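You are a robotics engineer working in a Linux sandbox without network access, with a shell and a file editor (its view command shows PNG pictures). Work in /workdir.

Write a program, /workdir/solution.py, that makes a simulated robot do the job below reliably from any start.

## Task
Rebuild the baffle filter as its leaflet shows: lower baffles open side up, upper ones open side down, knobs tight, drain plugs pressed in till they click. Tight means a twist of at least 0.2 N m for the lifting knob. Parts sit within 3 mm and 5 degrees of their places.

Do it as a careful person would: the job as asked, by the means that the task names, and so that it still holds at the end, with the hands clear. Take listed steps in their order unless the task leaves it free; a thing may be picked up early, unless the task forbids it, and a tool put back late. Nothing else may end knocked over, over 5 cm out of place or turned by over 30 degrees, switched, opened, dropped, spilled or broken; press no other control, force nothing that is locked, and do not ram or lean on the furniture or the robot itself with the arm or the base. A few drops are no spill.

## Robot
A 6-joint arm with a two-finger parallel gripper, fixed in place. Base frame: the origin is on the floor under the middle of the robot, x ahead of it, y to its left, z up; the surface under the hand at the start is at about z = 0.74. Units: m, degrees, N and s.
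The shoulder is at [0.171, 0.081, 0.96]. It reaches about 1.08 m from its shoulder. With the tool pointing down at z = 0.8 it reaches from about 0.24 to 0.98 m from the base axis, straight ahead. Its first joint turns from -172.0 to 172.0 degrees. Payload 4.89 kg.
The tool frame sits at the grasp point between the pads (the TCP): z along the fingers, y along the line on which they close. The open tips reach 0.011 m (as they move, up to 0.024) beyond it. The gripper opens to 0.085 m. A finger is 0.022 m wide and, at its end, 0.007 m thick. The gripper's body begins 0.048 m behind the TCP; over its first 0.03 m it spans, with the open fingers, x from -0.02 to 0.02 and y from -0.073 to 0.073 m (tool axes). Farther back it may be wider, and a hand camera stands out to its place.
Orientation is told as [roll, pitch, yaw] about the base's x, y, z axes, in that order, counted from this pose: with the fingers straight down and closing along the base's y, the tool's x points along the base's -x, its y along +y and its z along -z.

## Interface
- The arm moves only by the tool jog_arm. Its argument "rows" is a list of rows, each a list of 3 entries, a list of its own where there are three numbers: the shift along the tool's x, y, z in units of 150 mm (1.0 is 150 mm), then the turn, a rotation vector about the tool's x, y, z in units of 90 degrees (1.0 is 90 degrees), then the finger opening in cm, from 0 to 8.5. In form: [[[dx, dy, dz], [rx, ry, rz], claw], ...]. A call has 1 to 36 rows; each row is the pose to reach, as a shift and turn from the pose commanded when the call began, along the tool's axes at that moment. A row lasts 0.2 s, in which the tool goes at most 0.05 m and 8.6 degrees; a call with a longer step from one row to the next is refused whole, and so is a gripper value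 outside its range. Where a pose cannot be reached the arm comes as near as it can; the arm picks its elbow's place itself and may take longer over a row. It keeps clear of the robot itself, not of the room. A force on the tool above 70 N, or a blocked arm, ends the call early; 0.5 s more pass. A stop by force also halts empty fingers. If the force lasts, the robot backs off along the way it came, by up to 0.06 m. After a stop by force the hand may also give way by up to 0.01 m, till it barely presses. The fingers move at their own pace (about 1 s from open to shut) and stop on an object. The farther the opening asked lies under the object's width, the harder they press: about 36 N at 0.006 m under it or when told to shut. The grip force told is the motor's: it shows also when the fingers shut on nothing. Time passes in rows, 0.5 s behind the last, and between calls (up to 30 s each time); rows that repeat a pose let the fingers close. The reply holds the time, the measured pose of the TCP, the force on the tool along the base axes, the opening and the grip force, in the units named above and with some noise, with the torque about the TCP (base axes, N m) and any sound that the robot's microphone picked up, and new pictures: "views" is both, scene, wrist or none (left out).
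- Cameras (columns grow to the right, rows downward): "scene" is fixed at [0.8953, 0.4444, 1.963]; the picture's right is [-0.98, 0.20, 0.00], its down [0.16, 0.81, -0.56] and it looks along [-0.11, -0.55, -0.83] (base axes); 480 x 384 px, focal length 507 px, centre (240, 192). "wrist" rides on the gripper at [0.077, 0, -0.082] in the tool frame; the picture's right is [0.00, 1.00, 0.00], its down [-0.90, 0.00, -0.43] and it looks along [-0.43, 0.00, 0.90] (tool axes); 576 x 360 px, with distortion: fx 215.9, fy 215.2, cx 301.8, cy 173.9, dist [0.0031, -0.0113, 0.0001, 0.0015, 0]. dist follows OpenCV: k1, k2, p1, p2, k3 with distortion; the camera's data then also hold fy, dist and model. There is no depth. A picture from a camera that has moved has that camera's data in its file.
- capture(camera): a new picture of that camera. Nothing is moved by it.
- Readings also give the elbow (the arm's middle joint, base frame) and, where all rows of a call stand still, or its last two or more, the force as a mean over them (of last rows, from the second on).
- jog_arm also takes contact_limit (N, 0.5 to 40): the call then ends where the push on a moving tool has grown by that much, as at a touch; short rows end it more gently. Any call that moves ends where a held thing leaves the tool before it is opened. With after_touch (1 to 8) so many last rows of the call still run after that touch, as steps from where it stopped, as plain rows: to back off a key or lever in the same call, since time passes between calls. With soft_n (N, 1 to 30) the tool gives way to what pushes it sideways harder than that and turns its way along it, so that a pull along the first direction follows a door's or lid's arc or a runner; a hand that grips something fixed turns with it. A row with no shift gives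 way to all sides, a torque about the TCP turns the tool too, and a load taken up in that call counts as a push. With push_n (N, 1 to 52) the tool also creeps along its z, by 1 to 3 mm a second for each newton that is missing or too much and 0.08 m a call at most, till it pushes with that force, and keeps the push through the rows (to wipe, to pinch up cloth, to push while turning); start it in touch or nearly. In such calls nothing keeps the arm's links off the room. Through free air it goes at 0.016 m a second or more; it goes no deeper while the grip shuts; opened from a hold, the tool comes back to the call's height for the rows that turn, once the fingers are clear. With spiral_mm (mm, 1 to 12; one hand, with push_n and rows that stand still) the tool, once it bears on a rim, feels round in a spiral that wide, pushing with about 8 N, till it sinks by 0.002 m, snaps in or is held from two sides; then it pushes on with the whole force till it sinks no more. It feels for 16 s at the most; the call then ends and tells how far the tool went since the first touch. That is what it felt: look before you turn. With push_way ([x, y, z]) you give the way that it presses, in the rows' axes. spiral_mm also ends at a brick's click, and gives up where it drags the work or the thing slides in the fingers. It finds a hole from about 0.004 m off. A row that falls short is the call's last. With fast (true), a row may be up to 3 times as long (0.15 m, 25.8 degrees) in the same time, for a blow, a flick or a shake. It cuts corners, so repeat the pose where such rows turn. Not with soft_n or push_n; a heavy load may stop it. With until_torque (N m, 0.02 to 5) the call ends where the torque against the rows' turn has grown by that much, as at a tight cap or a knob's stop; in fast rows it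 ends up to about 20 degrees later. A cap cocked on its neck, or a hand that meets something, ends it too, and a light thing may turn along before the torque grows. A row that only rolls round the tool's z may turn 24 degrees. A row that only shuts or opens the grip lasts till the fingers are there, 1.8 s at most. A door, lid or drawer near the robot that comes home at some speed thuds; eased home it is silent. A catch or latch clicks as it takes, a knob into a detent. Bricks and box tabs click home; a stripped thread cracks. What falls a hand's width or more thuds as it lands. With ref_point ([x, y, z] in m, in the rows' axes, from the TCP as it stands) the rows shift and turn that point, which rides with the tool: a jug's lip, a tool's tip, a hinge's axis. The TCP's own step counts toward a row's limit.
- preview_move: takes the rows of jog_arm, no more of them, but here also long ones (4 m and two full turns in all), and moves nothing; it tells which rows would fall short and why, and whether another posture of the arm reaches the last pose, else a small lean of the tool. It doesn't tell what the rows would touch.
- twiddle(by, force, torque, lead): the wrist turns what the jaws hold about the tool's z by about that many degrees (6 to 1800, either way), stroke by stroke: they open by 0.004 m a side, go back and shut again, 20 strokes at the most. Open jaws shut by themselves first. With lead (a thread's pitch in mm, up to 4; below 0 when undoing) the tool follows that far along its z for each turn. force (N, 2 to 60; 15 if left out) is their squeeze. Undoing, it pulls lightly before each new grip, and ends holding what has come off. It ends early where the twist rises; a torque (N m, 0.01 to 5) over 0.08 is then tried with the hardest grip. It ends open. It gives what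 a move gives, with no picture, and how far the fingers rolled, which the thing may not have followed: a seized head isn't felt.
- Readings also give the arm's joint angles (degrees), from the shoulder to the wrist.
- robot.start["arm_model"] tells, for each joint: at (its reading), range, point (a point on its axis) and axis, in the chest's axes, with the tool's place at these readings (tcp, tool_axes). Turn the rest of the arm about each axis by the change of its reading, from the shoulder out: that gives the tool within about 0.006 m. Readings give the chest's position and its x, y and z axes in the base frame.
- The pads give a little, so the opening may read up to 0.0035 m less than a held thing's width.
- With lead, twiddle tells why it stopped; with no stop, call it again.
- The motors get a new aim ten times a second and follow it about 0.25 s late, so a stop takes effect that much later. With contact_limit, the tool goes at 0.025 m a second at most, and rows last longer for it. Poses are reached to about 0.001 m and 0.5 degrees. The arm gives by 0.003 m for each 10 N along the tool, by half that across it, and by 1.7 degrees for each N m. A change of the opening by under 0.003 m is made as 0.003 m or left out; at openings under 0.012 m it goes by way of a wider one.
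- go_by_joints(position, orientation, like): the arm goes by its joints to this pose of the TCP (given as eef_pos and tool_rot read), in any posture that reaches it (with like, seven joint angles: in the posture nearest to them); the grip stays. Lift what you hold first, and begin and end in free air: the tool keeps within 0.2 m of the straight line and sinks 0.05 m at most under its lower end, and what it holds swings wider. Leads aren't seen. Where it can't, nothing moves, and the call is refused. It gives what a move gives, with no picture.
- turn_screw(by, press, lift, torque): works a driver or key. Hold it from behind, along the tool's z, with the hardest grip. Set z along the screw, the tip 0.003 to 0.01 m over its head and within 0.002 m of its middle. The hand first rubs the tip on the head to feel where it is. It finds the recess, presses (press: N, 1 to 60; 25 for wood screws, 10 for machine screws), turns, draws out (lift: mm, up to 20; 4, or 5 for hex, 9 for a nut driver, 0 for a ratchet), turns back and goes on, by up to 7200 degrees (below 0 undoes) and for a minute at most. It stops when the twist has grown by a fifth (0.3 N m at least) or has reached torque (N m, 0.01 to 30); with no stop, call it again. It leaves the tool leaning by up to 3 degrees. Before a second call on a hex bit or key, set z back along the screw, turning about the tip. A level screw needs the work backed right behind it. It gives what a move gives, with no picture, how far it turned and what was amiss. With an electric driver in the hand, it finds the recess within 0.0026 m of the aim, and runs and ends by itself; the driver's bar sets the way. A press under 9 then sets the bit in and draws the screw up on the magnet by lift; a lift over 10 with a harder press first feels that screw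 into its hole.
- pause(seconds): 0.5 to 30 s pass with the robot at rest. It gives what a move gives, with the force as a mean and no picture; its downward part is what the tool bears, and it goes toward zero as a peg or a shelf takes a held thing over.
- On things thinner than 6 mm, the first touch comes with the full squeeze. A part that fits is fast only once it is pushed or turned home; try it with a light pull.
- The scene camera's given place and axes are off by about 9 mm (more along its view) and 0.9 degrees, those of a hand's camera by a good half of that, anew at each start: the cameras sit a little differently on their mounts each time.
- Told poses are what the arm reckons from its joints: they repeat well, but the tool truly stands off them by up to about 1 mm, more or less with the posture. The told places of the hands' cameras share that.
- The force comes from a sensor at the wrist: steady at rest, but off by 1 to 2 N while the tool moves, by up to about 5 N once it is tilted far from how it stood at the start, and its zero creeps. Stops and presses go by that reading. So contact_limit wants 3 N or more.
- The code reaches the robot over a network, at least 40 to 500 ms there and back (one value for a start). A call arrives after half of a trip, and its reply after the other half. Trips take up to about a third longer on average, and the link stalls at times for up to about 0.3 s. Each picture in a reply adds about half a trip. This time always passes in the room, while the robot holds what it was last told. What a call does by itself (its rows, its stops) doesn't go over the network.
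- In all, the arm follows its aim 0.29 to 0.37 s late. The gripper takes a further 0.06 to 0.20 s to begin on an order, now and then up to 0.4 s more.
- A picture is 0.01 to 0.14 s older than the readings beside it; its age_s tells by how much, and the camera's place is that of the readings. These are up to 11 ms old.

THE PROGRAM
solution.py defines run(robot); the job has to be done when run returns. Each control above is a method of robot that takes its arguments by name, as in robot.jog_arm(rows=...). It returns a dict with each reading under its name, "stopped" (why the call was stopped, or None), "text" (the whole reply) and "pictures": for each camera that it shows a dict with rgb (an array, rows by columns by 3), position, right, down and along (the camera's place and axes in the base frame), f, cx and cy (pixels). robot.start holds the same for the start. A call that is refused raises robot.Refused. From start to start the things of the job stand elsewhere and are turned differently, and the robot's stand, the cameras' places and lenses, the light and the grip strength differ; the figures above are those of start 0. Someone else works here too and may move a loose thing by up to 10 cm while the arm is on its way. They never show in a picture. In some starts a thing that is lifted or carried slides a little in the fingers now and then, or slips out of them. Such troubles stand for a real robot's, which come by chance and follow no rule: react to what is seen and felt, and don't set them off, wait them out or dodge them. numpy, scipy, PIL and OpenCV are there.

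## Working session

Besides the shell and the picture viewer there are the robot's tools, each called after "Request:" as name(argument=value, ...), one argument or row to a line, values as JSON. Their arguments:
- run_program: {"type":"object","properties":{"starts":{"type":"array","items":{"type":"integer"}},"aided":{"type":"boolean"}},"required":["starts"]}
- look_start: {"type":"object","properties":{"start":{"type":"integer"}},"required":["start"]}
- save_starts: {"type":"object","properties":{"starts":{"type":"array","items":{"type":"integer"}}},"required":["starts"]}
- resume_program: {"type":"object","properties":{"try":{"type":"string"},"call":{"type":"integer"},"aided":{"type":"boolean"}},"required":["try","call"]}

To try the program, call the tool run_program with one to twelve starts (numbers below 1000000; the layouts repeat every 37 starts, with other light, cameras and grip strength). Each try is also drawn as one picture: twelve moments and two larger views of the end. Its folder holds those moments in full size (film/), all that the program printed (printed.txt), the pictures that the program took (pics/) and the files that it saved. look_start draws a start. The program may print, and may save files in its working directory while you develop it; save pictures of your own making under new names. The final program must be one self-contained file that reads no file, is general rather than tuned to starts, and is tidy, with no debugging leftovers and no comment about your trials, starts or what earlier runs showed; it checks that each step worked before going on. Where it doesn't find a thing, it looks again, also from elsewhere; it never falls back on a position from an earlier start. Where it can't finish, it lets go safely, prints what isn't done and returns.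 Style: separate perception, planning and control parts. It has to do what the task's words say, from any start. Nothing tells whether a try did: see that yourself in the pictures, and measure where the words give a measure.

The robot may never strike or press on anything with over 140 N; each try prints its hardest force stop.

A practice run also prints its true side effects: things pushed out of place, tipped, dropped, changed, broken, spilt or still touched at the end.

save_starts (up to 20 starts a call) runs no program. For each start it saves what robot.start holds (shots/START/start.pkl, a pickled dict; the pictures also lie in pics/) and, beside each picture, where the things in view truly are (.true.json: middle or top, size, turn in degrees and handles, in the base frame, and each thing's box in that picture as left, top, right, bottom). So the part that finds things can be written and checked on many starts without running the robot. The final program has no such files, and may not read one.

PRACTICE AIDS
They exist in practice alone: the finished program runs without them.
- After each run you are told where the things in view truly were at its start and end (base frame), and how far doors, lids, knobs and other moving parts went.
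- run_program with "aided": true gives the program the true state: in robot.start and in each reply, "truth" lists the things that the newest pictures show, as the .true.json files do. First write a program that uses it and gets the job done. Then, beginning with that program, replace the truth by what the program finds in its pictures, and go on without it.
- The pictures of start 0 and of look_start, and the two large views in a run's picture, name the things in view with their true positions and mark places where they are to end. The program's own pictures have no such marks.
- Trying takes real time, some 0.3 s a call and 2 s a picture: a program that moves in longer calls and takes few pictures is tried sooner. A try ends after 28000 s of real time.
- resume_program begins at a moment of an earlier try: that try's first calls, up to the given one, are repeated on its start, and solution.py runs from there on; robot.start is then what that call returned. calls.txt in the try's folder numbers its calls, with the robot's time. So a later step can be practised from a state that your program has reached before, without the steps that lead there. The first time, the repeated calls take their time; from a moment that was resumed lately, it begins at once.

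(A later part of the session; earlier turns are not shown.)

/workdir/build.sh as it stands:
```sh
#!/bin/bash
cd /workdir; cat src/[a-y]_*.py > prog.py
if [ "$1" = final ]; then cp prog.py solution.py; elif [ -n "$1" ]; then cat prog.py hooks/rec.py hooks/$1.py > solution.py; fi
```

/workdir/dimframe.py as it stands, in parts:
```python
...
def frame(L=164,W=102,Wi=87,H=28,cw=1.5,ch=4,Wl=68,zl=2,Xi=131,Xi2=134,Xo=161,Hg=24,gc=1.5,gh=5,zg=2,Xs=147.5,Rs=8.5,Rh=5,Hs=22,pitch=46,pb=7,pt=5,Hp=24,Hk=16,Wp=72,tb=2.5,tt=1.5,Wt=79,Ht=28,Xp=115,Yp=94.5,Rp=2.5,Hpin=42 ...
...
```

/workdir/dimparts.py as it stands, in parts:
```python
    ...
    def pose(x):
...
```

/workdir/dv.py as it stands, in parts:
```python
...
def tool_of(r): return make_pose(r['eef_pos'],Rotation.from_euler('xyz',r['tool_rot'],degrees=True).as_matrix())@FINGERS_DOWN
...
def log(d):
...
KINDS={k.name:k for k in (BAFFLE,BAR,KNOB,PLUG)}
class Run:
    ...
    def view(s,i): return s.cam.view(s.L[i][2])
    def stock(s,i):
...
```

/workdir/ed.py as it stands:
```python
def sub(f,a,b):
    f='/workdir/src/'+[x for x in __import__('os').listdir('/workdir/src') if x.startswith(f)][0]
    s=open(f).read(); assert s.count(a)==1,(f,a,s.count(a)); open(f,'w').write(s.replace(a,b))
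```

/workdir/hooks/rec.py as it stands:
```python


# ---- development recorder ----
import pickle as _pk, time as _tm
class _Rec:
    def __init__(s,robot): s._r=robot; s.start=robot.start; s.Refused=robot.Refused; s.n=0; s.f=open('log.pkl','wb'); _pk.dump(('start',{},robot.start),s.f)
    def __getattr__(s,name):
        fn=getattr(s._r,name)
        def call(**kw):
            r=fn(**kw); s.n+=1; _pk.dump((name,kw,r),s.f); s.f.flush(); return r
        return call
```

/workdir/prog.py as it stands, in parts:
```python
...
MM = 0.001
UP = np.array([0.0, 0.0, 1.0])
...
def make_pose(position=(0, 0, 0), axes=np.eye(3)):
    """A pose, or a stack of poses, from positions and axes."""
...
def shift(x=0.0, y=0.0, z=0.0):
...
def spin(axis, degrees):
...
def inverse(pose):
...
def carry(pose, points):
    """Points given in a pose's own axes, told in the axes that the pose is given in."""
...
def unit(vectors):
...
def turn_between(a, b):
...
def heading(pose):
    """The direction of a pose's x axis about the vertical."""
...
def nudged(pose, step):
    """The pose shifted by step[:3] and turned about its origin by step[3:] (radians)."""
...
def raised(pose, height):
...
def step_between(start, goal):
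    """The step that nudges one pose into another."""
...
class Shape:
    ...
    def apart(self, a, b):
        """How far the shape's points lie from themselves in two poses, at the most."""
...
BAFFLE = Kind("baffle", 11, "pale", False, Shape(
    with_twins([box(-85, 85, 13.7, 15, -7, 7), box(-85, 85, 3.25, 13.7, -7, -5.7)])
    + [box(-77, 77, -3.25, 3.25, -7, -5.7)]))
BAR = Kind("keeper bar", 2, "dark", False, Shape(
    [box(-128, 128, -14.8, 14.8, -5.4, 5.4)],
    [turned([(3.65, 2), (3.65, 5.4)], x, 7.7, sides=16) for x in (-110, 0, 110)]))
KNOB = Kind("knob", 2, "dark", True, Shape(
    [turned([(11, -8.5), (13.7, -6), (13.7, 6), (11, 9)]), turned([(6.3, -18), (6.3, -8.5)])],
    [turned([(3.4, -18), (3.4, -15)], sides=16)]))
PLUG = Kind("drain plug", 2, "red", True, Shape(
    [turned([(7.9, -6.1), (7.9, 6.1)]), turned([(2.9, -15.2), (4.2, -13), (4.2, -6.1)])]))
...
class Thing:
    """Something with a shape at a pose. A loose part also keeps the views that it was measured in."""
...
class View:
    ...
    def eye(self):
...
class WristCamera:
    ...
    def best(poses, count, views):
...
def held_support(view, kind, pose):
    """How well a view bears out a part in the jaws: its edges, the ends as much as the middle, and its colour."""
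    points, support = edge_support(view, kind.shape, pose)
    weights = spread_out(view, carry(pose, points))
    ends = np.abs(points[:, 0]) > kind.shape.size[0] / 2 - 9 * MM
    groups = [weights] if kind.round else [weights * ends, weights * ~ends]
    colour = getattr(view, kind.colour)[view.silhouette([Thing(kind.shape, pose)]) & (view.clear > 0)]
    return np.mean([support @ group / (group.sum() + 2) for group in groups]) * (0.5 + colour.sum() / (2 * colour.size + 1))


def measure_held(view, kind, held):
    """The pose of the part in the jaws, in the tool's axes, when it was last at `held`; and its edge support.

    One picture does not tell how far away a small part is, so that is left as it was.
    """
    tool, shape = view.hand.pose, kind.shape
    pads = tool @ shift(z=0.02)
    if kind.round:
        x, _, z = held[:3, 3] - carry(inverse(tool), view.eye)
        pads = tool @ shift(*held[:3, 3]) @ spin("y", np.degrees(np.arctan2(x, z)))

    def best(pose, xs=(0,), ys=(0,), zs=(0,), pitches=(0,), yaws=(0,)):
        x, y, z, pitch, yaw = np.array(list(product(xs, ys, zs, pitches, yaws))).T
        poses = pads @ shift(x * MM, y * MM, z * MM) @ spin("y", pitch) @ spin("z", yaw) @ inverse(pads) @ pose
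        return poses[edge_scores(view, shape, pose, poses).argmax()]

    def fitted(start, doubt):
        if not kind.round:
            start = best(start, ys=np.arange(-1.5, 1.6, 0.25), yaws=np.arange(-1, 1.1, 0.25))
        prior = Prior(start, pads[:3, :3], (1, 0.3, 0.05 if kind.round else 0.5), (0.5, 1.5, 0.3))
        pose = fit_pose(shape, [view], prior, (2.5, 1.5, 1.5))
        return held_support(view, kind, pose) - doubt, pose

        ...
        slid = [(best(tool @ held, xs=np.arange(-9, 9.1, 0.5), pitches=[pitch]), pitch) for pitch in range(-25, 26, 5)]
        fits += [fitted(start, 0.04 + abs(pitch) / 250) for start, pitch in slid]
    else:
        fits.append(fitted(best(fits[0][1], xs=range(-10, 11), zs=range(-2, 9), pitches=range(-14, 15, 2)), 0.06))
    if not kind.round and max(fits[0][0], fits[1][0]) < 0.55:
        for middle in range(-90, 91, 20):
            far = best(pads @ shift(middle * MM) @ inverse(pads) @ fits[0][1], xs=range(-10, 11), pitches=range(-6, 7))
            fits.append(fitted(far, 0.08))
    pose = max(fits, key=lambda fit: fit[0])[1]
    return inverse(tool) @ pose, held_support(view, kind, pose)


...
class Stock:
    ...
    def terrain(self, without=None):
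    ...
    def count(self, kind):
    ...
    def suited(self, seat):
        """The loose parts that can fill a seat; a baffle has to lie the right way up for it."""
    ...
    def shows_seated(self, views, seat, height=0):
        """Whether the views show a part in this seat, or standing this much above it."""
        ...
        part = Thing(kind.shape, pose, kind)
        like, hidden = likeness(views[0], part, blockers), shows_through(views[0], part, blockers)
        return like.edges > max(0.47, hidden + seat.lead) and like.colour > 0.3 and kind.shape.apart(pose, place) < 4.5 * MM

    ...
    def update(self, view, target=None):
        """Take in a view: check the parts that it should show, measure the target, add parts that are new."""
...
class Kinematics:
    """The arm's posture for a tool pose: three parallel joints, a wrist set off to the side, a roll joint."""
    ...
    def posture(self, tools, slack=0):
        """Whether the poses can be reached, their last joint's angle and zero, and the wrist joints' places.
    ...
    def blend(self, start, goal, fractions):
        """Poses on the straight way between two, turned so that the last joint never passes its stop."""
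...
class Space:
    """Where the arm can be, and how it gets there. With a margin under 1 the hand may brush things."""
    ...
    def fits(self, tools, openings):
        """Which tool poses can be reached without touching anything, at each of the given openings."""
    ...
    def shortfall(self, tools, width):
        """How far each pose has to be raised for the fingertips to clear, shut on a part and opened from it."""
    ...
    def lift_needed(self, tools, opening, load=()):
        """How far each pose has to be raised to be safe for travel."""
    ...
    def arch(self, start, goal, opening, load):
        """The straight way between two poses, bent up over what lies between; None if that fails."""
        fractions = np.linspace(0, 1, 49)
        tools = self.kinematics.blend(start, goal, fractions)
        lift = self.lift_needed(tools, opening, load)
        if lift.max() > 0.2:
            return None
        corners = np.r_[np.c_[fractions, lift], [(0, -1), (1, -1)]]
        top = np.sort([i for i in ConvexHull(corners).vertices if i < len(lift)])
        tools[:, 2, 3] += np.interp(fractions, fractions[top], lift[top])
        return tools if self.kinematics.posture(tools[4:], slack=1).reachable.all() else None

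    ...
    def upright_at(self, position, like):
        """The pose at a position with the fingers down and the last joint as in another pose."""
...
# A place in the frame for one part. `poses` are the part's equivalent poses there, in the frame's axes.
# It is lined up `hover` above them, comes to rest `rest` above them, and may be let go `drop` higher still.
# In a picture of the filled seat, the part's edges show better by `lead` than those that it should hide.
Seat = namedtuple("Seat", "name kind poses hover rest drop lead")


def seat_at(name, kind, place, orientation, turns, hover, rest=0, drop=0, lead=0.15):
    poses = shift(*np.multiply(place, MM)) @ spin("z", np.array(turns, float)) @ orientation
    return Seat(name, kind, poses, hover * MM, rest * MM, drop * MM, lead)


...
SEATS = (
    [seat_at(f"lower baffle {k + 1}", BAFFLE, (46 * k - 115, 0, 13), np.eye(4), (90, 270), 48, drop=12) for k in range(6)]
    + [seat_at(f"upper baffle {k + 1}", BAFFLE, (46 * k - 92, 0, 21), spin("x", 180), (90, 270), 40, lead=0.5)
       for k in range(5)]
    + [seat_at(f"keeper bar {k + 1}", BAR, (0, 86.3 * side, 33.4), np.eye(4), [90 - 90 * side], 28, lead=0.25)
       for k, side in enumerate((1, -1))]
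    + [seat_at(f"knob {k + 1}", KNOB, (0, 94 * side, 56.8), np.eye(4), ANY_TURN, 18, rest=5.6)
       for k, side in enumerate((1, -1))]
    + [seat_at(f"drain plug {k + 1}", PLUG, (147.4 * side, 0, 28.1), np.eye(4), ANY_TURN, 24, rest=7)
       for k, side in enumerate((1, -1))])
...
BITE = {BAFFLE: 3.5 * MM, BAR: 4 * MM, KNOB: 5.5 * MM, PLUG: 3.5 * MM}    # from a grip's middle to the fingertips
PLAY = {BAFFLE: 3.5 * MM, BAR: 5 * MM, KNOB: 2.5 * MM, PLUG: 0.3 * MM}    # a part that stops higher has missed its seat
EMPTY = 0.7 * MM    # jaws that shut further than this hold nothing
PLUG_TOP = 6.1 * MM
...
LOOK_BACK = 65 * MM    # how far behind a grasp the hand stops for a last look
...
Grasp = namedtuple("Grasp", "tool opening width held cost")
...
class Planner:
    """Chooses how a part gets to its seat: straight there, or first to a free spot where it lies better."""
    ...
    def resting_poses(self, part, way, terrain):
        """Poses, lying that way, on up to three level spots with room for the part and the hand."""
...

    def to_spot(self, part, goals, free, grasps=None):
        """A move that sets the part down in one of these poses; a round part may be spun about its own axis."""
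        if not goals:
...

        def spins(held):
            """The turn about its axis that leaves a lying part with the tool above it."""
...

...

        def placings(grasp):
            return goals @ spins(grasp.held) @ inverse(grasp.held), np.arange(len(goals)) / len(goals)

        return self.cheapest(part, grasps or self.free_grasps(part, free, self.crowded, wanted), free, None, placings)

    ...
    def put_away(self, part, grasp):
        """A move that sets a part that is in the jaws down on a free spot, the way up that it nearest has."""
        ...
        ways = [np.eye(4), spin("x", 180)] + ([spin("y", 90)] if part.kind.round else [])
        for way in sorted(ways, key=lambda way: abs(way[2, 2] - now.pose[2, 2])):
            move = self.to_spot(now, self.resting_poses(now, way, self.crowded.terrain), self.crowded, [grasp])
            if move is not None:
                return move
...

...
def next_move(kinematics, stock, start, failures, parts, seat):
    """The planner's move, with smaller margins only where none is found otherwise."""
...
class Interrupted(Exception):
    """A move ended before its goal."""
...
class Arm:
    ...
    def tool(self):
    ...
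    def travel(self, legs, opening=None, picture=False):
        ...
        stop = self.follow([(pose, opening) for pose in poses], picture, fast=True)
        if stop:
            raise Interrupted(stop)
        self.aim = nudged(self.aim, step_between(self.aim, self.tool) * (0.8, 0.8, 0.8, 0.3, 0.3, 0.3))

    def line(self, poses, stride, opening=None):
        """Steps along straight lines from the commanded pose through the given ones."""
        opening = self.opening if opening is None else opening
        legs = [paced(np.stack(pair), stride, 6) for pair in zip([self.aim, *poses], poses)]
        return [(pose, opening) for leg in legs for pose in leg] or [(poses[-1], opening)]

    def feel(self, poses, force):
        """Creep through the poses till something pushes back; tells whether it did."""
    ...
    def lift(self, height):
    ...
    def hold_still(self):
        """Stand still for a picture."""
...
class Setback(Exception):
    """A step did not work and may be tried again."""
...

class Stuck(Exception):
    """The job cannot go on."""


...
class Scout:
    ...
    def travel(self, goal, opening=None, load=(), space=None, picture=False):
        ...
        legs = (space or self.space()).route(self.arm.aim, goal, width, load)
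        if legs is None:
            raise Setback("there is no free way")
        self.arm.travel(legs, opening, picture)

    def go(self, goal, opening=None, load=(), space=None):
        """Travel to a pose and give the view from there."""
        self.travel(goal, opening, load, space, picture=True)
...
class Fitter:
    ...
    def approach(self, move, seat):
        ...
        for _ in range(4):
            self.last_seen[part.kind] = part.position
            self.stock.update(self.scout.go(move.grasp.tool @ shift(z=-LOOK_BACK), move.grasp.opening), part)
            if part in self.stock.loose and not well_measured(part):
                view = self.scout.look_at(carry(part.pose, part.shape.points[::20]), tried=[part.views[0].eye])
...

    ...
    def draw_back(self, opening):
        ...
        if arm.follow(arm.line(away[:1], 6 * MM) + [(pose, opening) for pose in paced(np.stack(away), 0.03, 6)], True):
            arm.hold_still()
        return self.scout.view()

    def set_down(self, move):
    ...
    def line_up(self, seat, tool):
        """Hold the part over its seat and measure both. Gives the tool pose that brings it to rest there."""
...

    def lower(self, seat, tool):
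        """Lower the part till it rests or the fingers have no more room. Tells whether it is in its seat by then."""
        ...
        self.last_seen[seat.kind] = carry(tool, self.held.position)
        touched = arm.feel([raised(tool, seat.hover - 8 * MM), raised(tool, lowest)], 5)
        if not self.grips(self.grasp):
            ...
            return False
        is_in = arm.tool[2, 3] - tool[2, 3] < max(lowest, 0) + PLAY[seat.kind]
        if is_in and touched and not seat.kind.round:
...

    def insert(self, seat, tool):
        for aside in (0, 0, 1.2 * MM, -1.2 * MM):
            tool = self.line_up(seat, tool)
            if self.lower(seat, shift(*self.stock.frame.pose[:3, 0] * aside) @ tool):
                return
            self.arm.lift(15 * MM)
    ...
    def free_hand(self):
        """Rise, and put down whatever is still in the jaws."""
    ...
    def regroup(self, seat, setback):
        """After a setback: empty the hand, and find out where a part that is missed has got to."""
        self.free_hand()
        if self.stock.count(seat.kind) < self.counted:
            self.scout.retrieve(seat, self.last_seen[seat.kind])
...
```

View /workdir/v/a.png

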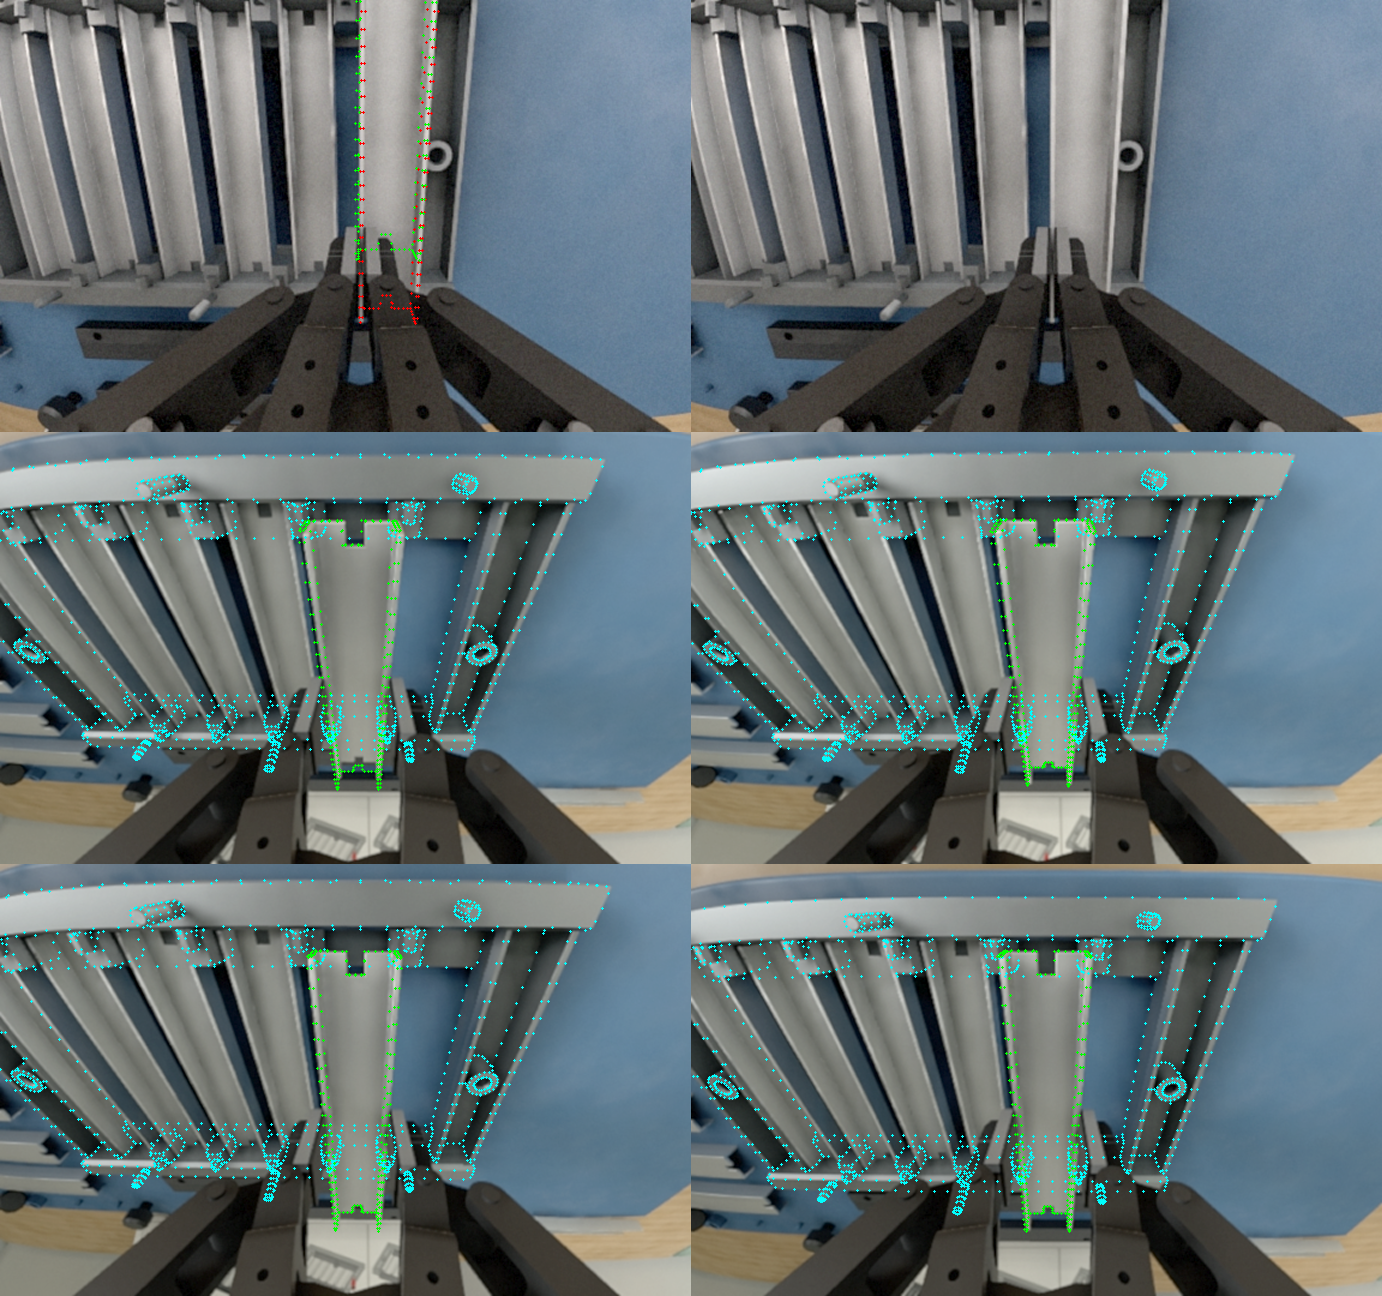

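```bash
cd /workdir; export OMP_NUM_THREADS=1 OPENBLAS_NUM_THREADS=1; cat > t9.py <<'E'
"""accumulates commanded rows exactly and compares with the measured pose"""
from dv import *
def chain(name,lo=0,hi=999,thr=1.5):
    L=log(name); c=tool_of(L[0][2]); big=[]
    for i,(n,k,r) in enumerate(L[1:],1):
        if n!='jog_arm': continue
        m,t,o=k['rows'][-1]; c=c@make_pose(np.array(m)*.15,Rotation.from_rotvec(np.array(t)*90,degrees=True).as_matrix())
        T=tool_of(r); s=step_between(c,T); d=s[:3]@T[:3,:3]*1000; rot=np.degrees(s[3:]@T[:3,:3])
        if r['stopped'] or 'push_n' in k: c=T; continue
        if lo<=i<=hi and (np.linalg.norm(d)>thr or np.linalg.norm(rot)>thr/2): print(name,i,len(k['rows']),[a for a in k if a!='rows'],np.round(d,1),np.round(rot,1),r['joint angles'])
chain('016_start96',159,166,0); chain('016_start96',215,222,0); print(); chain('016_start39',thr=2)
E
python3 t9.py | cut -c1-200 | head -60
```

```text
016_start96 159 1 [] [-0.1 -0.2 -0. ] [-0.   0.1 -3.5] [-48.1, 27.0, 0.0, 107.0, 134.2, 90.1, 61.0]
016_start96 160 7 ['views'] [-0.3 -0.2 -0. ] [-0.   0.1 -3.5] [-48.1, 21.2, 0.0, 103.8, 125.3, 90.1, 61.0]
016_start96 161 13 ['fast', 'views'] [-10.8  30.    3. ] [-0.9  0.2 -3.4] [-79.3, 53.4, 0.0, 61.0, 125.8, 93.0, 15.2]
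016_start96 162 2 [] [-11.8  30.    3.3] [-1.   0.2 -3.7] [-80.8, 51.1, 0.0, 65.6, 128.2, 92.9, 15.2]
016_start96 163 14 ['contact_limit'] [-11.7  30.9   3.2] [-1.   0.2 -3.7] [-81.0, 57.3, 0.0, 63.6, 132.5, 92.9, 14.9]
016_start96 164 1 [] [-11.7  30.9   3.2] [-1.   0.2 -3.7] [-81.0, 57.3, 0.0, 63.7, 132.5, 92.9, 14.9]
016_start96 165 11 ['fast', 'views'] [-20.7  -8.    3.8] [-0.5  0.2 -3.6] [-79.3, 38.8, 0.0, 91.4, 134.3, 81.0, -66.5]
016_start96 215 1 [] [ 0.1  0.3 -0.1] [ 0.1  0.2 -4.4] [-47.4, 48.1, 0.0, 68.8, 116.8, 89.9, 58.6]
016_start96 216 7 ['views'] [0.2 0.2 0. ] [ 0.1  0.2 -4.4] [-47.4, 44.3, 0.0, 65.4, 109.7, 89.9, 58.6]
016_start96 217 11 ['fast', 'views'] [12.5  5.7 20.6] [ 3.8 -0.1 -2.2] [-80.6, 61.5, 0.0, 78.6, 181.7, 42.2, 140.1]
016_start96 218 1 [] [12.4  7.2 20.8] [ 3.6 -0.1 -2.2] [-81.8, 60.0, 0.0, 82.3, 183.3, 41.7, 139.3]
016_start96 219 14 ['contact_limit'] [12.5  2.7 21.3] [ 3.8 -0.2 -2.3] [-77.9, 67.7, 0.0, 71.2, 182.9, 44.4, 143.4]
016_start96 220 1 [] [12.5  2.7 21.3] [ 3.8 -0.2 -2.3] [-77.9, 67.7, 0.0, 71.2, 182.9, 44.4, 143.5]
016_start96 221 14 ['fast', 'views'] [-11.5  -8.1   5.9] [-2.2 -0.1 -3.9] [-27.4, 53.0, 0.0, 58.8, 89.2, 111.9, 137.7]
016_start96 222 2 [] [-10.7  -7.4   6.2] [-2.2 -0.1 -3.9] [-27.4, 51.5, 0.0, 57.1, 86.1, 111.9, 137.7]

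016_start39 92 11 ['fast', 'views'] [ 0.3  1.1 -3.2] [ 0.3 -0.  -0.2] [-75.1, 28.3, 0.0, 100.5, 128.8, 89.9, 59.7]
016_start39 93 14 ['contact_limit'] [-0.5  0.9 -2.4] [ 0.3  0.  -0.2] [-75.1, 34.5, 0.0, 102.7, 137.2, 89.9, 59.7]
016_start39 94 1 [] [-0.7  0.9 -2.6] [ 0.1 -0.3 -0.2] [-75.0, 34.5, 0.0, 102.9, 137.6, 90.0, 59.8]
016_start39 144 7 ['contact_limit'] [ 0.8 -0.3 -2.4] [ 0.1  0.1 -0.4] [-44.0, 49.4, 0.0, 69.6, 118.8, 89.7, 90.4]
016_start39 145 1 [] [ 0.8 -0.3 -2.4] [ 0.1  0.1 -0.4] [-44.0, 49.4, 0.0, 69.6, 118.9, 89.7, 90.4]
016_start39 150 7 ['fast', 'views'] [ 1.4 -0.   1.8] [ 0.1  0.4 -0.2] [-59.3, 68.8, 0.0, 24.3, 93.0, 89.8, 105.7]
016_start39 151 14 ['contact_limit'] [ 2.1 -0.1  2. ] [ 0.   0.6 -0.2] [-59.3, 71.0, 0.0, 29.3, 100.2, 89.8, 105.7]
016_start39 152 1 [] [ 2.1 -0.1  1.8] [ 0.   0.6 -0.2] [-59.3, 71.0, 0.0, 29.3, 100.2, 89.8, 105.7]
016_start39 174 1 [] [-0. -0. -0.] [-0.  -0.  -2.6] [-48.1, 27.1, 0.0, 106.8, 133.9, 90.1, 21.2]
016_start39 175 1 [] [-0. -0. -0.] [-0.  -0.  -2.6] [-48.1, 27.1, 0.0, 106.8, 133.9, 90.1, 21.2]
016_start39 176 1 [] [-0. -0. -0.] [-0.  -0.  -2.6] [-48.1, 27.1, 0.0, 106.8, 133.9, 90.1, 21.2]
016_start39 177 1 [] [-0.  -0.  -0.1] [-0.  -0.  -2.6] [-48.1, 27.0, 0.0, 106.8, 133.9, 90.1, 21.3]
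016_start39 178 1 [] [-0.  -0.  -0.1] [ 0. -0. -3.] [-48.1, 27.0, 0.0, 106.8, 133.9, 90.1, 23.9]
016_start39 179 1 [] [-0.   0.  -0.1] [-0.1  0.  -2.9] [-48.1, 27.0, 0.0, 106.8, 133.9, 90.1, 26.9]
016_start39 180 1 [] [-0.   0.  -0.1] [-0.1  0.  -3. ] [-48.1, 27.0, 0.0, 106.8, 133.9, 90.0, 29.8]
016_start39 181 1 [] [-0.   0.  -0.1] [-0.1  0.  -3.2] [-48.1, 27.0, 0.0, 106.8, 133.9, 90.0, 32.6]
016_start39 182 1 [] [ 0.  -0.1 -0.1] [-0.2  0.1 -3.1] [-48.1, 27.0, 0.0, 106.8, 133.9, 90.0, 35.7]
016_start39 183 1 [] [ 0.  -0.1 -0.1] [-0.2  0.1 -3.1] [-48.1, 27.0, 0.0, 106.9, 134.0, 89.9, 38.6]
016_start39 184 1 [] [ 0.  -0.1 -0.1] [-0.2  0.1 -3.2] [-48.1, 27.0, 0.0, 106.9, 134.0, 89.9, 41.6]
016_start39 185 1 [] [-0.  -0.1 -0.1] [-0.2  0.  -3.1] [-48.1, 27.0, 0.0, 106.9, 134.0, 89.9, 44.7]
016_start39 186 1 [] [-0.  -0.1 -0.1] [-0.2  0.  -3.1] [-48.1, 27.0, 0.0, 106.9, 134.1, 89.9, 47.6]
016_start39 187 1 [] [-0.  -0.1 -0.1] [-0.1  0.  -3.2] [-48.1, 27.0, 0.0, 106.9, 134.0, 90.0, 50.5]
016_start39 188 1 [] [-0.  -0.1 -0.1] [-0.2  0.  -3.5] [-48.1, 27.0, 0.0, 106.9, 134.1, 90.0, 53.3]
016_start39 189 1 [] [-0.  -0.1 -0.1] [-0.2  0.  -3.4] [-48.1, 27.0, 0.0, 106.9, 134.1, 90.0, 56.3]
016_start39 190 1 [] [-0.1 -0.2 -0.1] [-0.2  0.  -3.3] [-48.1, 27.0, 0.0, 106.9, 134.1, 90.0, 59.4]
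016_start39 191 1 [] [-0.1 -0.2 -0.1] [-0.2  0.  -3.6] [-48.1, 27.0, 0.0, 106.9, 134.1, 90.0, 62.2]
016_start39 192 1 [] [-0.  -0.1 -0.1] [-0.2  0.  -2.9] [-48.1, 27.0, 0.0, 106.9, 134.1, 90.0, 62.9]
016_start39 193 7 ['views'] [-0.2  0.1  0.1] [-0.2  0.  -2.9] [-48.1, 21.3, 0.0, 103.7, 125.2, 90.0, 62.9]
016_start39 194 11 ['fast', 'views'] [ 6.3 18.8  2.2] [-1.4  0.7 -2.2] [-63.9, 54.3, 0.0, 71.6, 159.8, 102.6, 44.2]
016_start39 195 9 ['fast'] [-16.9  -9.5   1.1] [ 1.  -2.  -2.1] [-61.4, 56.5, 0.0, 76.4, 174.9, 112.0, -95.8]
016_start39 196 6 ['fast', 'views'] [ -6.4 -18.3   0.8] [ 2.2 -0.9 -1.5] [-60.6, 57.6, 0.0, 77.2, 179.3, 114.8, -136.5]
016_start39 197 6 ['fast', 'views'] [ -2.4 -21.2   6.5] [-0.1 -0.9 -2.7] [-73.7, 59.9, 0.0, 46.2, 114.2, 77.6, -146.0]
016_start39 198 14 ['contact_limit'] [ -3.5 -21.2   6.1] [-0.2 -0.9 -2.7] [-72.8, 65.3, 0.0, 44.9, 118.5, 77.7, -145.1]
016_start39 199 1 [] [ -3.6 -21.1   6. ] [-0.2 -0.8 -2.7] [-72.8, 65.3, 0.0, 44.9, 118.5, 77.7, -145.1]
016_start39 200 9 ['fast', 'views'] [  3.2 -12.5   1.3] [ 0.9  0.1 -2.7] [-66.3, 36.0, 0.0, 100.8, 149.5, 99.6, -143.4]
016_start39 235 1 [] [ 0.   0.  -0.1] [-0.1 -0.  -1.1] [-47.3, 48.1, 0.0, 68.9, 116.9, 90.0, 19.4]
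016_start39 236 1 [] [ 0.   0.  -0.1] [-0.1 -0.  -1.1] [-47.3, 48.1, 0.0, 68.9, 116.9, 90.0, 19.4]
016_start39 237 1 [] [ 0.   0.  -0.1] [-0.1 -0.  -1.1] [-47.3, 48.1, 0.0, 68.9, 116.9, 90.0, 19.4]
016_start39 238 1 [] [ 0.   0.  -0.1] [-0.1 -0.  -1.1] [-47.3, 48.1, 0.0, 68.8, 116.9, 90.1, 19.4]
016_start39 239 1 [] [ 0.  -0.  -0.1] [ 0.   0.  -1.4] [-47.3, 48.1, 0.0, 68.8, 116.9, 90.1, 22.1]
016_start39 240 1 [] [ 0.   0.  -0.1] [-0.1  0.  -1.4] [-47.3, 48.1, 0.0, 68.9, 116.9, 90.1, 25.1]
016_start39 241 1 [] [-0.   0.1 -0.1] [-0.  -0.1 -1.4] [-47.3, 48.1, 0.0, 68.8, 116.9, 90.1, 28.1]
016_start39 242 1 [] [-0.   0.1 -0.1] [ 0.1 -0.1 -1.5] [-47.3, 48.1, 0.0, 68.8, 116.9, 90.2, 31.0]
016_start39 243 1 [] [-0.   0.1 -0.1] [ 0.1 -0.1 -1.6] [-47.3, 48.1, 0.0, 68.7, 116.8, 90.2, 33.9]
```

```bash
cd /workdir; export OMP_NUM_THREADS=1 OPENBLAS_NUM_THREADS=1; cat > t.py <<'E'
from dv import *
R=Run('016_start39'); L=R.L; ids=sorted(R.S['views']); print(ids[-4:])
st=R.stock(ids[-1]); kin=Kinematics(L[0][2]); aim=tool_of(L[ids[-1]][2]); st.update(R.view(ids[-1]))
seat=SEATS[15]; parts=st.suited(seat); print([(np.round(p.position,3),np.round(p.pose[:3,2],2)) for p in parts])
m=next_move(kin,st,aim,[],parts,seat); sp=Space(kin,st.terrain())
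goal=m.grasp.tool@shift(z=-LOOK_BACK); print(aim,goal,m.seat and m.seat.name,m.cost, kin.posture(aim).roll,kin.posture(goal).roll)
def dbg(a,b):
    t=kin.blend(a,b,np.linspace(0,1,49)); l=sp.lift_needed(t,0.032); P=kin.posture(t,slack=1); t[:,2,3]+=l.max(); P2=kin.posture(t,slack=1)
    print('lift',np.round(l[::6],3),'reach',P.reachable[::4].astype(int),P2.reachable[::4].astype(int)); 
    w=t[:,:3,3]-kin.HAND_LENGTH*t[:,:3,2]-kin.shoulder; side=None
    print('  radius',np.round(np.hypot(w[::6,0],w[::6,1]),3),'span',np.round(np.linalg.norm(P.joints[::6,2]-kin.shoulder,axis=1),3), sp.arch(a,b,.032,()) is not None)
dbg(aim,goal)
middle = carry(sp.terrain.bench, (-0.1, 0, 0.16)); stops=[aim,*(sp.upright_at(middle,p) for p in (aim,goal)),goal]
for a,b in zip(stops,stops[1:]): dbg(a,b)
print('--- 71')
R=Run('016_start71'); L=R.L; st=R.stock(53); kin=Kinematics(L[0][2]); aim=tool_of(L[55][2]); n,k,h0,h1,s=R.S['held'][-1]
for h in (h0,h1):
    pl=Planner(kin,st,aim); part=Thing(BAFFLE.shape,h,BAFFLE); g=Grasp(aim,.017,.0013,h,0); now=replace(part,pose=aim@h)
    goals=np.array(pl.resting_poses(now,np.eye(4),pl.crowded.terrain)); tools=goals@inverse(h)
    print(len(goals),pl.put_away(part,g) is not None,kin.posture(tools).reachable.sum(),pl.crowded.shortfall(tools,.0013)[:5], pl.crowded.fits(tools,[.0013]).sum(),pl.crowded.fits(tools,[.0125]).sum())
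    pl.cheapest
E
python3 t.py
```

```text
[219, 249, 250, 251]
[(array([ 0.318, -0.695,  0.759]), array([-0.74, -0.66, -0.13])), (array([ 0.399, -0.886,  0.748]), array([ 0.23, -0.97, -0.03]))]
[[ 0.8399  0.5124  0.1792  0.2723]
 [ 0.5007 -0.8588  0.1088 -0.7227]
 [ 0.2096 -0.0017 -0.9778  0.8311]
 [ 0.      0.      0.      1.    ]] [[ 0.7456  0.6664  0.      0.3181]
 [ 0.6664 -0.7456  0.     -0.6952]
 [ 0.      0.     -1.      0.8451]
 [ 0.      0.      0.      1.    ]] None 0.6486135767638275 61.312812913078396 58.17508317254292
lift [2.686 0.    0.    0.    0.    0.    0.    0.    0.   ] reach [1 1 1 1 1 1 1 1 1 1 1 1 1] [0 0 0 0 0 0 0 0 0 0 0 0 0]
  radius [0.768 0.764 0.76  0.756 0.753 0.75  0.747 0.744 0.742] span [0.667 0.663 0.66  0.656 0.653 0.65  0.647 0.644 0.642] False
lift [2.686 0.    0.    0.    0.    0.    0.    0.    0.   ] reach [1 1 1 1 1 1 1 1 1 1 1 1 1] [0 0 0 0 0 0 0 0 0 0 0 0 0]
  radius [0.768 0.735 0.706 0.682 0.664 0.651 0.644 0.644 0.65 ] span [0.667 0.636 0.609 0.587 0.571 0.561 0.557 0.56  0.569] False
lift [0. 0. 0. 0. 0. 0. 0. 0. 0.] reach [1 1 1 1 1 1 1 1 1 1 1 1 1] [1 1 1 1 1 1 1 1 1 1 1 1 1]
  radius [0.65 0.65 0.65 0.65 0.65 0.65 0.65 0.65 0.65] span [0.569 0.569 0.569 0.569 0.569 0.569 0.569 0.569 0.569] True
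lift [0. 0. 0. 0. 0. 0. 0. 0. 0.] reach [1 1 1 1 1 1 1 1 1 1 1 1 1] [1 1 1 1 1 1 1 1 1 1 1 1 1]
  radius [0.65  0.648 0.65  0.656 0.666 0.68  0.697 0.718 0.742] span [0.569 0.565 0.564 0.567 0.575 0.586 0.602 0.62  0.642] True
--- 71
14 True 14 [0. 0. 0. 0. 0.] 14 14
18 False 17 [0.0035 0.0035 0.0035 0.0035 0.0035] 0 0
```

```bash
cd /workdir; export OMP_NUM_THREADS=1 OPENBLAS_NUM_THREADS=1; python3 - <<'E'
from ed import sub
import re
# --- aim tracking
sub('m_','''        if stop:
            raise Interrupted(stop)
        self.aim = nudged(self.aim, step_between(self.aim, self.tool) * (0.8, 0.8, 0.8, 0.3, 0.3, 0.3))
''','''        if stop:
            raise Interrupted(stop)
        self.true_up()

    def true_up(self):
        """In free air, draw the reckoned aim toward the measured pose; all the way if it is turned noticeably."""
        turn = 1 if turn_between(self.aim, self.tool) > 0.7 else 0.3
        self.aim = nudged(self.aim, step_between(self.aim, self.tool) * (0.8, 0.8, 0.8, turn, turn, turn))
''')
sub('t_','''            arm.hold_still()
        return self.scout.view()''','''            arm.hold_still()
        arm.true_up()
        return self.scout.view()''')
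# --- routes
sub('g_','''        lift = self.lift_needed(tools, opening, load)
        if lift.max() > 0.2:
            return None
''','''        lift, leaving = self.lift_needed(tools, opening, load), fractions < 0.08
        lift[leaving & (lift > 0.2)] = 0
        if lift.max() > 0.2:
            return None
''')
sub('g_','''self.kinematics.posture(tools[4:], slack=1)''','''self.kinematics.posture(tools[~leaving], slack=1)''')
sub('g_','''        """The straight way between two poses, bent up over what lies between; None if that fails."""''','''        """The straight way between two poses, bent up over what lies between; None if that fails.

        The way may begin too near to a wall or to the end of the arm's reach, as long as it leaves at once.
        """''')
sub('t_','''        if legs is None:
            raise Setback("there is no free way")
''','''        if legs is None:
            self.arm.lift(0.03)
            inward = unit((self.stock.frame.position - self.arm.aim[:3, 3]) * (1, 1, 0)) if self.stock else UP
            self.arm.feel([shift(*inward * 0.04) @ self.arm.aim], 10)
            raise NoWay("there is no free way")
''')
sub('t_','''class Stuck(Exception):''','''class NoWay(Setback):
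    """The arm cannot get from where it is to where it should go."""


class Stuck(Exception):''')
sub('t_','''            self.last_seen[part.kind] = part.position
            self.stock.update(self.scout.go(move.grasp.tool @ shift(z=-LOOK_BACK), move.grasp.opening), part)
''','''            self.last_seen[part.kind], self.grasp = part.position, move.grasp
            self.stock.update(self.scout.go(move.grasp.tool @ shift(z=-LOOK_BACK), move.grasp.opening), part)
''')
sub('t_','''        self.free_hand()
        if self.stock.count(seat.kind) < self.counted:''','''        if isinstance(setback, NoWay) and self.grasp is not None:
            self.failures.append(self.grasp.tool)
        self.free_hand()
        if self.stock.count(seat.kind) < self.counted:''')
# --- putting away
sub('h_','''    def to_spot(self, part, goals, free, grasps=None):
        """A move that sets the part down in one of these poses; a round part may be spun about its own axis."""''','''    def to_spot(self, part, goals, free, grasps=None, drop=0):
        """A move that lets the part go at most `drop` over one of these poses; a round part may be spun about its axis."""''')
sub('h_','''            return goals @ spins(grasp.held) @ inverse(grasp.held), np.arange(len(goals)) / len(goals)
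''','''            tools = goals @ spins(grasp.held) @ inverse(grasp.held)
            drops = np.minimum(free.shortfall(tools, grasp.width), drop) if drop else np.zeros(len(tools))
            return raised(tools, drops), np.arange(len(goals)) / len(goals) + drops / 0.003
''')
sub('h_','''        for way in sorted(ways, key=lambda way: abs(way[2, 2] - now.pose[2, 2])):
            move = self.to_spot(now, self.resting_poses(now, way, self.crowded.terrain), self.crowded, [grasp])
''','''        as_it_is = spin("z", -heading(now.pose)) @ make_pose(axes=now.pose[:3, :3])
        for way in (min(ways, key=lambda way: abs(way[2, 2] - now.pose[2, 2])), as_it_is):
            move = self.to_spot(now, self.resting_poses(now, way, self.crowded.terrain), self.crowded, [grasp], 15 * MM)
''')
# --- seats
sub('h_','''# It is lined up `hover` above them, comes to rest `rest` above them, and may be let go `drop` higher still.
''','''# It is lined up `hover` above them, comes to rest `rest` above them, and may be let go `drop` higher still.
# A part that is stopped more than `play` above its rest has missed the seat.
''')
sub('h_','"name kind poses hover rest drop lead"','"name kind poses hover play rest drop lead"')
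sub('h_','turns, hover, rest=0','turns, hover, play, rest=0')
sub('h_','hover * MM, rest * MM','hover * MM, play * MM, rest * MM')
sub('h_','(90, 270), 48, drop=12) for k in range(6)]','(90, 270), 48, 6, drop=12)\n     for k in range(6)]')
sub('h_','(90, 270), 40, lead','(90, 270), 40, 3.5, lead')
sub('h_','28, lead','28, 5, lead')
sub('h_','ANY_TURN, 18, rest','ANY_TURN, 18, 2.5, rest')
sub('h_','ANY_TURN, 24, rest','ANY_TURN, 24, 0.3, rest')
sub('h_','''PLAY = {BAFFLE: 3.5 * MM, BAR: 5 * MM, KNOB: 2.5 * MM, PLUG: 0.3 * MM}    # a part that stops higher has missed its seat
''','')
sub('t_','''    def lower(self, seat, tool):''','''    def lower(self, seat, tool, force):''')
sub('t_','''raised(tool, lowest)], 5)''','''raised(tool, lowest)], force)''')
sub('t_','''< max(lowest, 0) + PLAY[seat.kind]''','''< max(lowest + 2.5 * MM, seat.play)''')
sub('t_','''        for aside in (0, 0, 1.2 * MM, -1.2 * MM):
            tool = self.line_up(seat, tool)
            if self.lower(seat, shift(*self.stock.frame.pose[:3, 0] * aside) @ tool):
''','''        """Lower the part into its seat; after a miss, more firmly and a little to either side."""
        for force, aside in ((5, 0), (9, 0), (9, 0.6 * MM), (9, -0.6 * MM)):
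            tool = self.line_up(seat, tool)
            if self.lower(seat, shift(*self.stock.frame.pose[:3, :2].sum(1) * aside) @ tool, force):
''')
sub('d_','''        return like.edges > max(0.47, hidden + seat.lead) and like.colour > 0.3 and kind.shape.apart(pose, place) < 4.5 * MM''','''        coloured = like.colour > 0.5 or kind.colour == "dark"    # dark parts may glare
        return coloured and like.edges > max(0.47, hidden + seat.lead) and kind.shape.apart(pose, place) < 4.5 * MM''')
# --- part in the jaws
sub('d_','''    return np.mean([support @ group / (group.sum() + 2) for group in groups]) * (0.5''','''    return np.mean([(support @ group + 2) / (group.sum() + 5) for group in groups]) * (0.5''')
sub('d_','''    One picture does not tell how far away a small part is, so that is left as it was.
''','''    The pads let it slide and pivot only in their own plane. One picture does not tell how far away a small
    part is, so that is left as it was.
''')
sub('d_','''    def best(pose, xs=(0,), ys=(0,), zs=(0,), pitches=(0,), yaws=(0,)):
        x, y, z, pitch, yaw = np.array(list(product(xs, ys, zs, pitches, yaws))).T
        poses = pads @ shift(x * MM, y * MM, z * MM) @ spin("y", pitch) @ spin("z", yaw) @ inverse(pads) @ pose
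''','''    def best(pose, xs=(0,), zs=(0,), pitches=(0,)):
        x, z, pitch = np.array(list(product(xs, zs, pitches))).T
        poses = pads @ shift(x * MM, 0, z * MM) @ spin("y", pitch) @ inverse(pads) @ pose
''')
sub('d_','''        if not kind.round:
            start = best(start, ys=np.arange(-1.5, 1.6, 0.25), yaws=np.arange(-1, 1.1, 0.25))
''','')
sub('d_','''    pose = max(fits, key=lambda fit: fit[0])[1]
    return inverse(tool) @ pose, held_support(view, kind, pose)
''','''    pose = max(fits, key=lambda fit: fit[0])[1]
    return nudged(held, step_between(held, inverse(tool) @ pose) * (1, 0, 1, 0, 1, 0)), held_support(view, kind, pose)
''')
E
sed -i 's/_wrap(Fitter,.lower.,lambda r,s,seat,t:/_wrap(Fitter,"lower",lambda r,s,seat,t,f:/' hooks/dbg.py
./build.sh; cat > t5.py <<'E'
from dv import *
for name in sys.argv[1:]:
    R=Run(name); print(name)
    for n,k,h0,h1,s in R.S['held']:
        v=R.view(n); kind=KINDS[k]; t=time.time(); p,sup=measure_held(v,kind,h0); a=step_between(h0,p); b=step_between(h0,h1)
        up='up' if (v.hand.pose@h0)[2,2]>0 else 'dn'
        print(f" {n} {k[:4]} {up} x{h0[0,3]*1000:.0f} new {a[0]*1000:.1f},{a[2]*1000:.1f},{np.degrees(a[4]):.1f} s{sup:.2f} | old {b[0]*1000:.1f},{b[2]*1000:.1f},{np.degrees(b[4]):.1f} s{s:.2f}")
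E
python3 t5.py 016_start71 016_start39 014_start76
```

```text
016_start71
 13 baff up x-10 new 0.5,-0.1,-1.1 s0.64 | old 0.5,-0.0,-1.1 s0.64
 20 baff up x-10 new 0.5,-0.0,-1.6 s0.63 | old 0.5,-0.2,-1.5 s0.63
 27 baff up x-10 new 0.6,-0.4,-1.1 s0.62 | old 0.6,-0.1,-1.3 s0.62
 35 baff up x-10 new 0.5,-0.3,-0.2 s0.62 | old 0.5,0.1,-0.5 s0.63
 43 baff up x-10 new 0.2,-0.4,-0.1 s0.62 | old 0.2,0.0,-0.4 s0.63
 53 baff up x42 new -0.2,0.2,0.2 s0.47 | old 39.0,3.6,-1.6 s0.50
016_start39
 11 baff up x-10 new -0.1,0.1,-0.3 s0.63 | old -0.0,0.3,-0.4 s0.65
 24 baff up x-10 new 0.3,-0.2,-0.8 s0.60 | old 0.3,-0.5,-0.6 s0.57
 32 baff up x-10 new 0.4,0.1,-0.3 s0.60 | old 0.4,-0.2,-0.1 s0.56
 40 baff up x-10 new -0.2,-0.2,-0.1 s0.61 | old -0.2,-0.6,0.1 s0.61
 48 baff up x-8 new 0.0,0.2,-0.4 s0.49 | old 0.1,-0.4,-0.0 s0.50
 51 baff up x-7 new 0.1,-0.0,-0.2 s0.57 | old 0.5,-0.0,1.6 s0.54
 54 baff up x-7 new -0.7,-0.8,-5.1 s0.54 | old -0.8,0.7,-6.0 s0.55
 57 baff up x-8 new 0.0,0.1,-0.5 s0.54 | old 0.0,-0.0,-0.4 s0.55
 62 baff up x-8 new -0.2,-0.1,-0.3 s0.58 | old -0.2,0.5,-0.7 s0.63
 70 baff up x-10 new 0.2,-0.1,0.1 s0.58 | old 0.2,-0.4,0.3 s0.61
 80 baff up x31 new 0.4,0.1,0.6 s0.61 | old 1.0,-0.2,0.1 s0.61
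 87 baff up x-10 new 0.4,-0.2,-0.3 s0.61 | old 0.4,-0.5,-0.1 s0.62
 95 baff dn x-9 new 0.2,0.5,0.7 s0.78 | old 0.2,0.5,0.7 s0.79
 103 baff dn x-10 new 0.0,-0.4,-0.2 s0.85 | old 0.0,-0.4,-0.2 s0.86
 111 baff dn x-10 new 0.1,0.5,1.1 s0.78 | old 0.1,0.5,1.1 s0.79
 119 baff dn x-10 new -0.1,-0.2,-0.1 s0.86 | old -0.1,-0.2,-0.1 s0.87
 127 baff dn x-10 new 0.2,-0.1,-0.2 s0.81 | old 0.2,-0.0,-0.2 s0.83
 135 keep up x-45 new -0.2,0.1,-0.4 s0.67 | old -0.2,0.1,-0.4 s0.68
 143 keep up x-46 new -0.3,0.2,-0.4 s0.60 | old -0.3,0.1,-0.4 s0.60
 153 knob up x-0 new -0.1,-0.0,-1.6 s0.69 | old -0.1,-0.0,-1.6 s0.70
 200 knob dn x0 new 0.2,0.2,0.4 s0.53 | old 0.2,0.2,0.4 s0.53
 207 knob up x-6 new -0.0,0.0,-2.1 s0.45 | old -0.0,0.0,-2.1 s0.44
 214 knob up x0 new 0.2,0.1,0.0 s0.47 | old 0.2,0.1,0.0 s0.47
014_start76
 12 baff up x-10 new -0.1,0.1,-0.1 s0.64 | old -0.2,-0.1,0.1 s0.58
 19 baff up x-10 new 0.1,-0.5,-0.5 s0.65 | old 0.1,-0.2,-0.7 s0.64
 27 baff up x-10 new -0.3,-0.4,-0.4 s0.64 | old -0.3,-0.3,-0.4 s0.65
 30 baff up x-10 new -0.3,0.0,-0.7 s0.33 | old 0.9,1.8,3.3 s0.37
 36 baff up x-10 new -0.4,-0.4,-0.4 s0.64 | old -0.3,0.1,-0.7 s0.64
 39 baff up x-11 new 0.0,0.0,-0.5 s0.64 | old 0.0,-0.4,-0.2 s0.59
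 42 baff up x-11 new -0.2,-0.3,-0.1 s0.62 | old -0.1,-0.3,-0.2 s0.58
 45 baff up x-11 new -0.0,-0.4,-0.3 s0.63 | old 0.0,-0.2,-0.5 s0.60
 48 baff up x-11 new -0.0,-0.4,0.3 s0.66 | old -0.0,-0.4,0.3 s0.65
 51 baff up x-11 new -0.1,-0.2,0.2 s0.67 | old -0.1,-0.1,0.2 s0.63
 56 baff up x-11 new 0.3,0.6,-0.7 s0.67 | old 0.3,0.5,-0.7 s0.65
 63 baff up x-10 new -0.5,-0.5,-0.2 s0.64 | old -0.4,0.2,-0.7 s0.65
 66 baff up x-10 new -0.0,-0.2,-0.3 s0.65 | old -0.0,-0.4,-0.1 s0.64
 69 baff up x-10 new -0.1,-0.4,-0.3 s0.66 | old -0.1,-0.4,-0.3 s0.61
 72 baff up x-11 new 0.0,-0.5,-0.2 s0.65 | old 0.0,-0.4,-0.2 s0.63
 75 baff up x-11 new -0.2,-0.3,0.1 s0.68 | old -0.2,-0.2,0.1 s0.66
 78 baff up x-11 new -0.1,-0.2,0.1 s0.69 | old -0.1,-0.2,0.1 s0.67
 83 baff up x-11 new 0.4,6.2,-0.9 s0.61 | old 0.3,3.0,1.1 s0.62
 90 baff up x-10 new 1.5,-1.9,3.2 s0.64 | old -0.4,-0.6,3.3 s0.54
 93 baff up x-11 new 0.2,-0.9,0.7 s0.56 | old 0.2,-0.9,0.7 s0.57
 96 baff up x-10 new 0.0,-0.8,-0.5 s0.57 | old 0.0,-0.9,-0.4 s0.57
 99 baff up x-10 new 3.1,1.1,0.4 s0.60 | old 3.1,0.8,0.6 s0.54
 102 baff up x-7 new -3.2,-0.3,0.5 s0.62 | old -3.2,0.4,0.1 s0.54
 105 baff up x-10 new 0.5,-0.4,1.5 s0.58 | old 0.5,-0.4,1.5 s0.58
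 110 baff up x-10 new -0.1,0.1,-0.1 s0.55 | old -0.0,3.8,-2.4 s0.59
 117 baff up x-11 new -0.1,-0.4,-0.6 s0.65 | old -0.1,-0.2,-0.8 s0.64
 120 baff up x-11 new -0.0,-0.1,-0.1 s0.64 | old -0.0,-0.4,0.1 s0.63
 123 baff up x-11 new -0.2,-0.3,-0.0 s0.65 | old -0.1,-0.3,-0.1 s0.59
 126 baff up x-11 new 0.2,-0.4,-0.1 s0.64 | old 0.2,-0.4,-0.2 s0.64
 129 baff up x-11 new -0.1,-0.3,0.1 s0.66 | old -0.1,-0.2,0.1 s0.65
 132 baff up x-11 new -0.0,-0.1,0.1 s0.68 | old -0.0,-0.1,0.1 s0.65
 137 baff up x-11 new 0.2,0.7,-0.5 s0.67 | old 0.2,0.6,-0.5 s0.65
 150 baff up x-8 new -0.3,0.1,-0.7 s0.57 | old -0.3,-0.1,-0.6 s0.59
 153 baff up x-8 new 0.0,0.1,-0.1 s0.59 | old 0.0,-0.1,0.1 s0.57
 156 baff up x-8 new 0.0,0.0,-0.4 s0.58 | old 0.0,0.0,-0.4 s0.58
 159 baff up x-8 new -0.1,-0.0,-0.9 s0.57 | old -0.1,-0.0,-0.9 s0.57
 162 baff up x-8 new 0.0,-0.2,-0.7 s0.57 | old -0.0,-0.2,-0.7 s0.58
 165 baff up x-8 new -0.1,-0.2,-0.2 s0.59 | old -0.1,-0.4,-0.1 s0.58
 170 baff up x-9 new 0.0,-0.4,-1.0 s0.64 | old 0.0,-0.7,-0.9 s0.65
```

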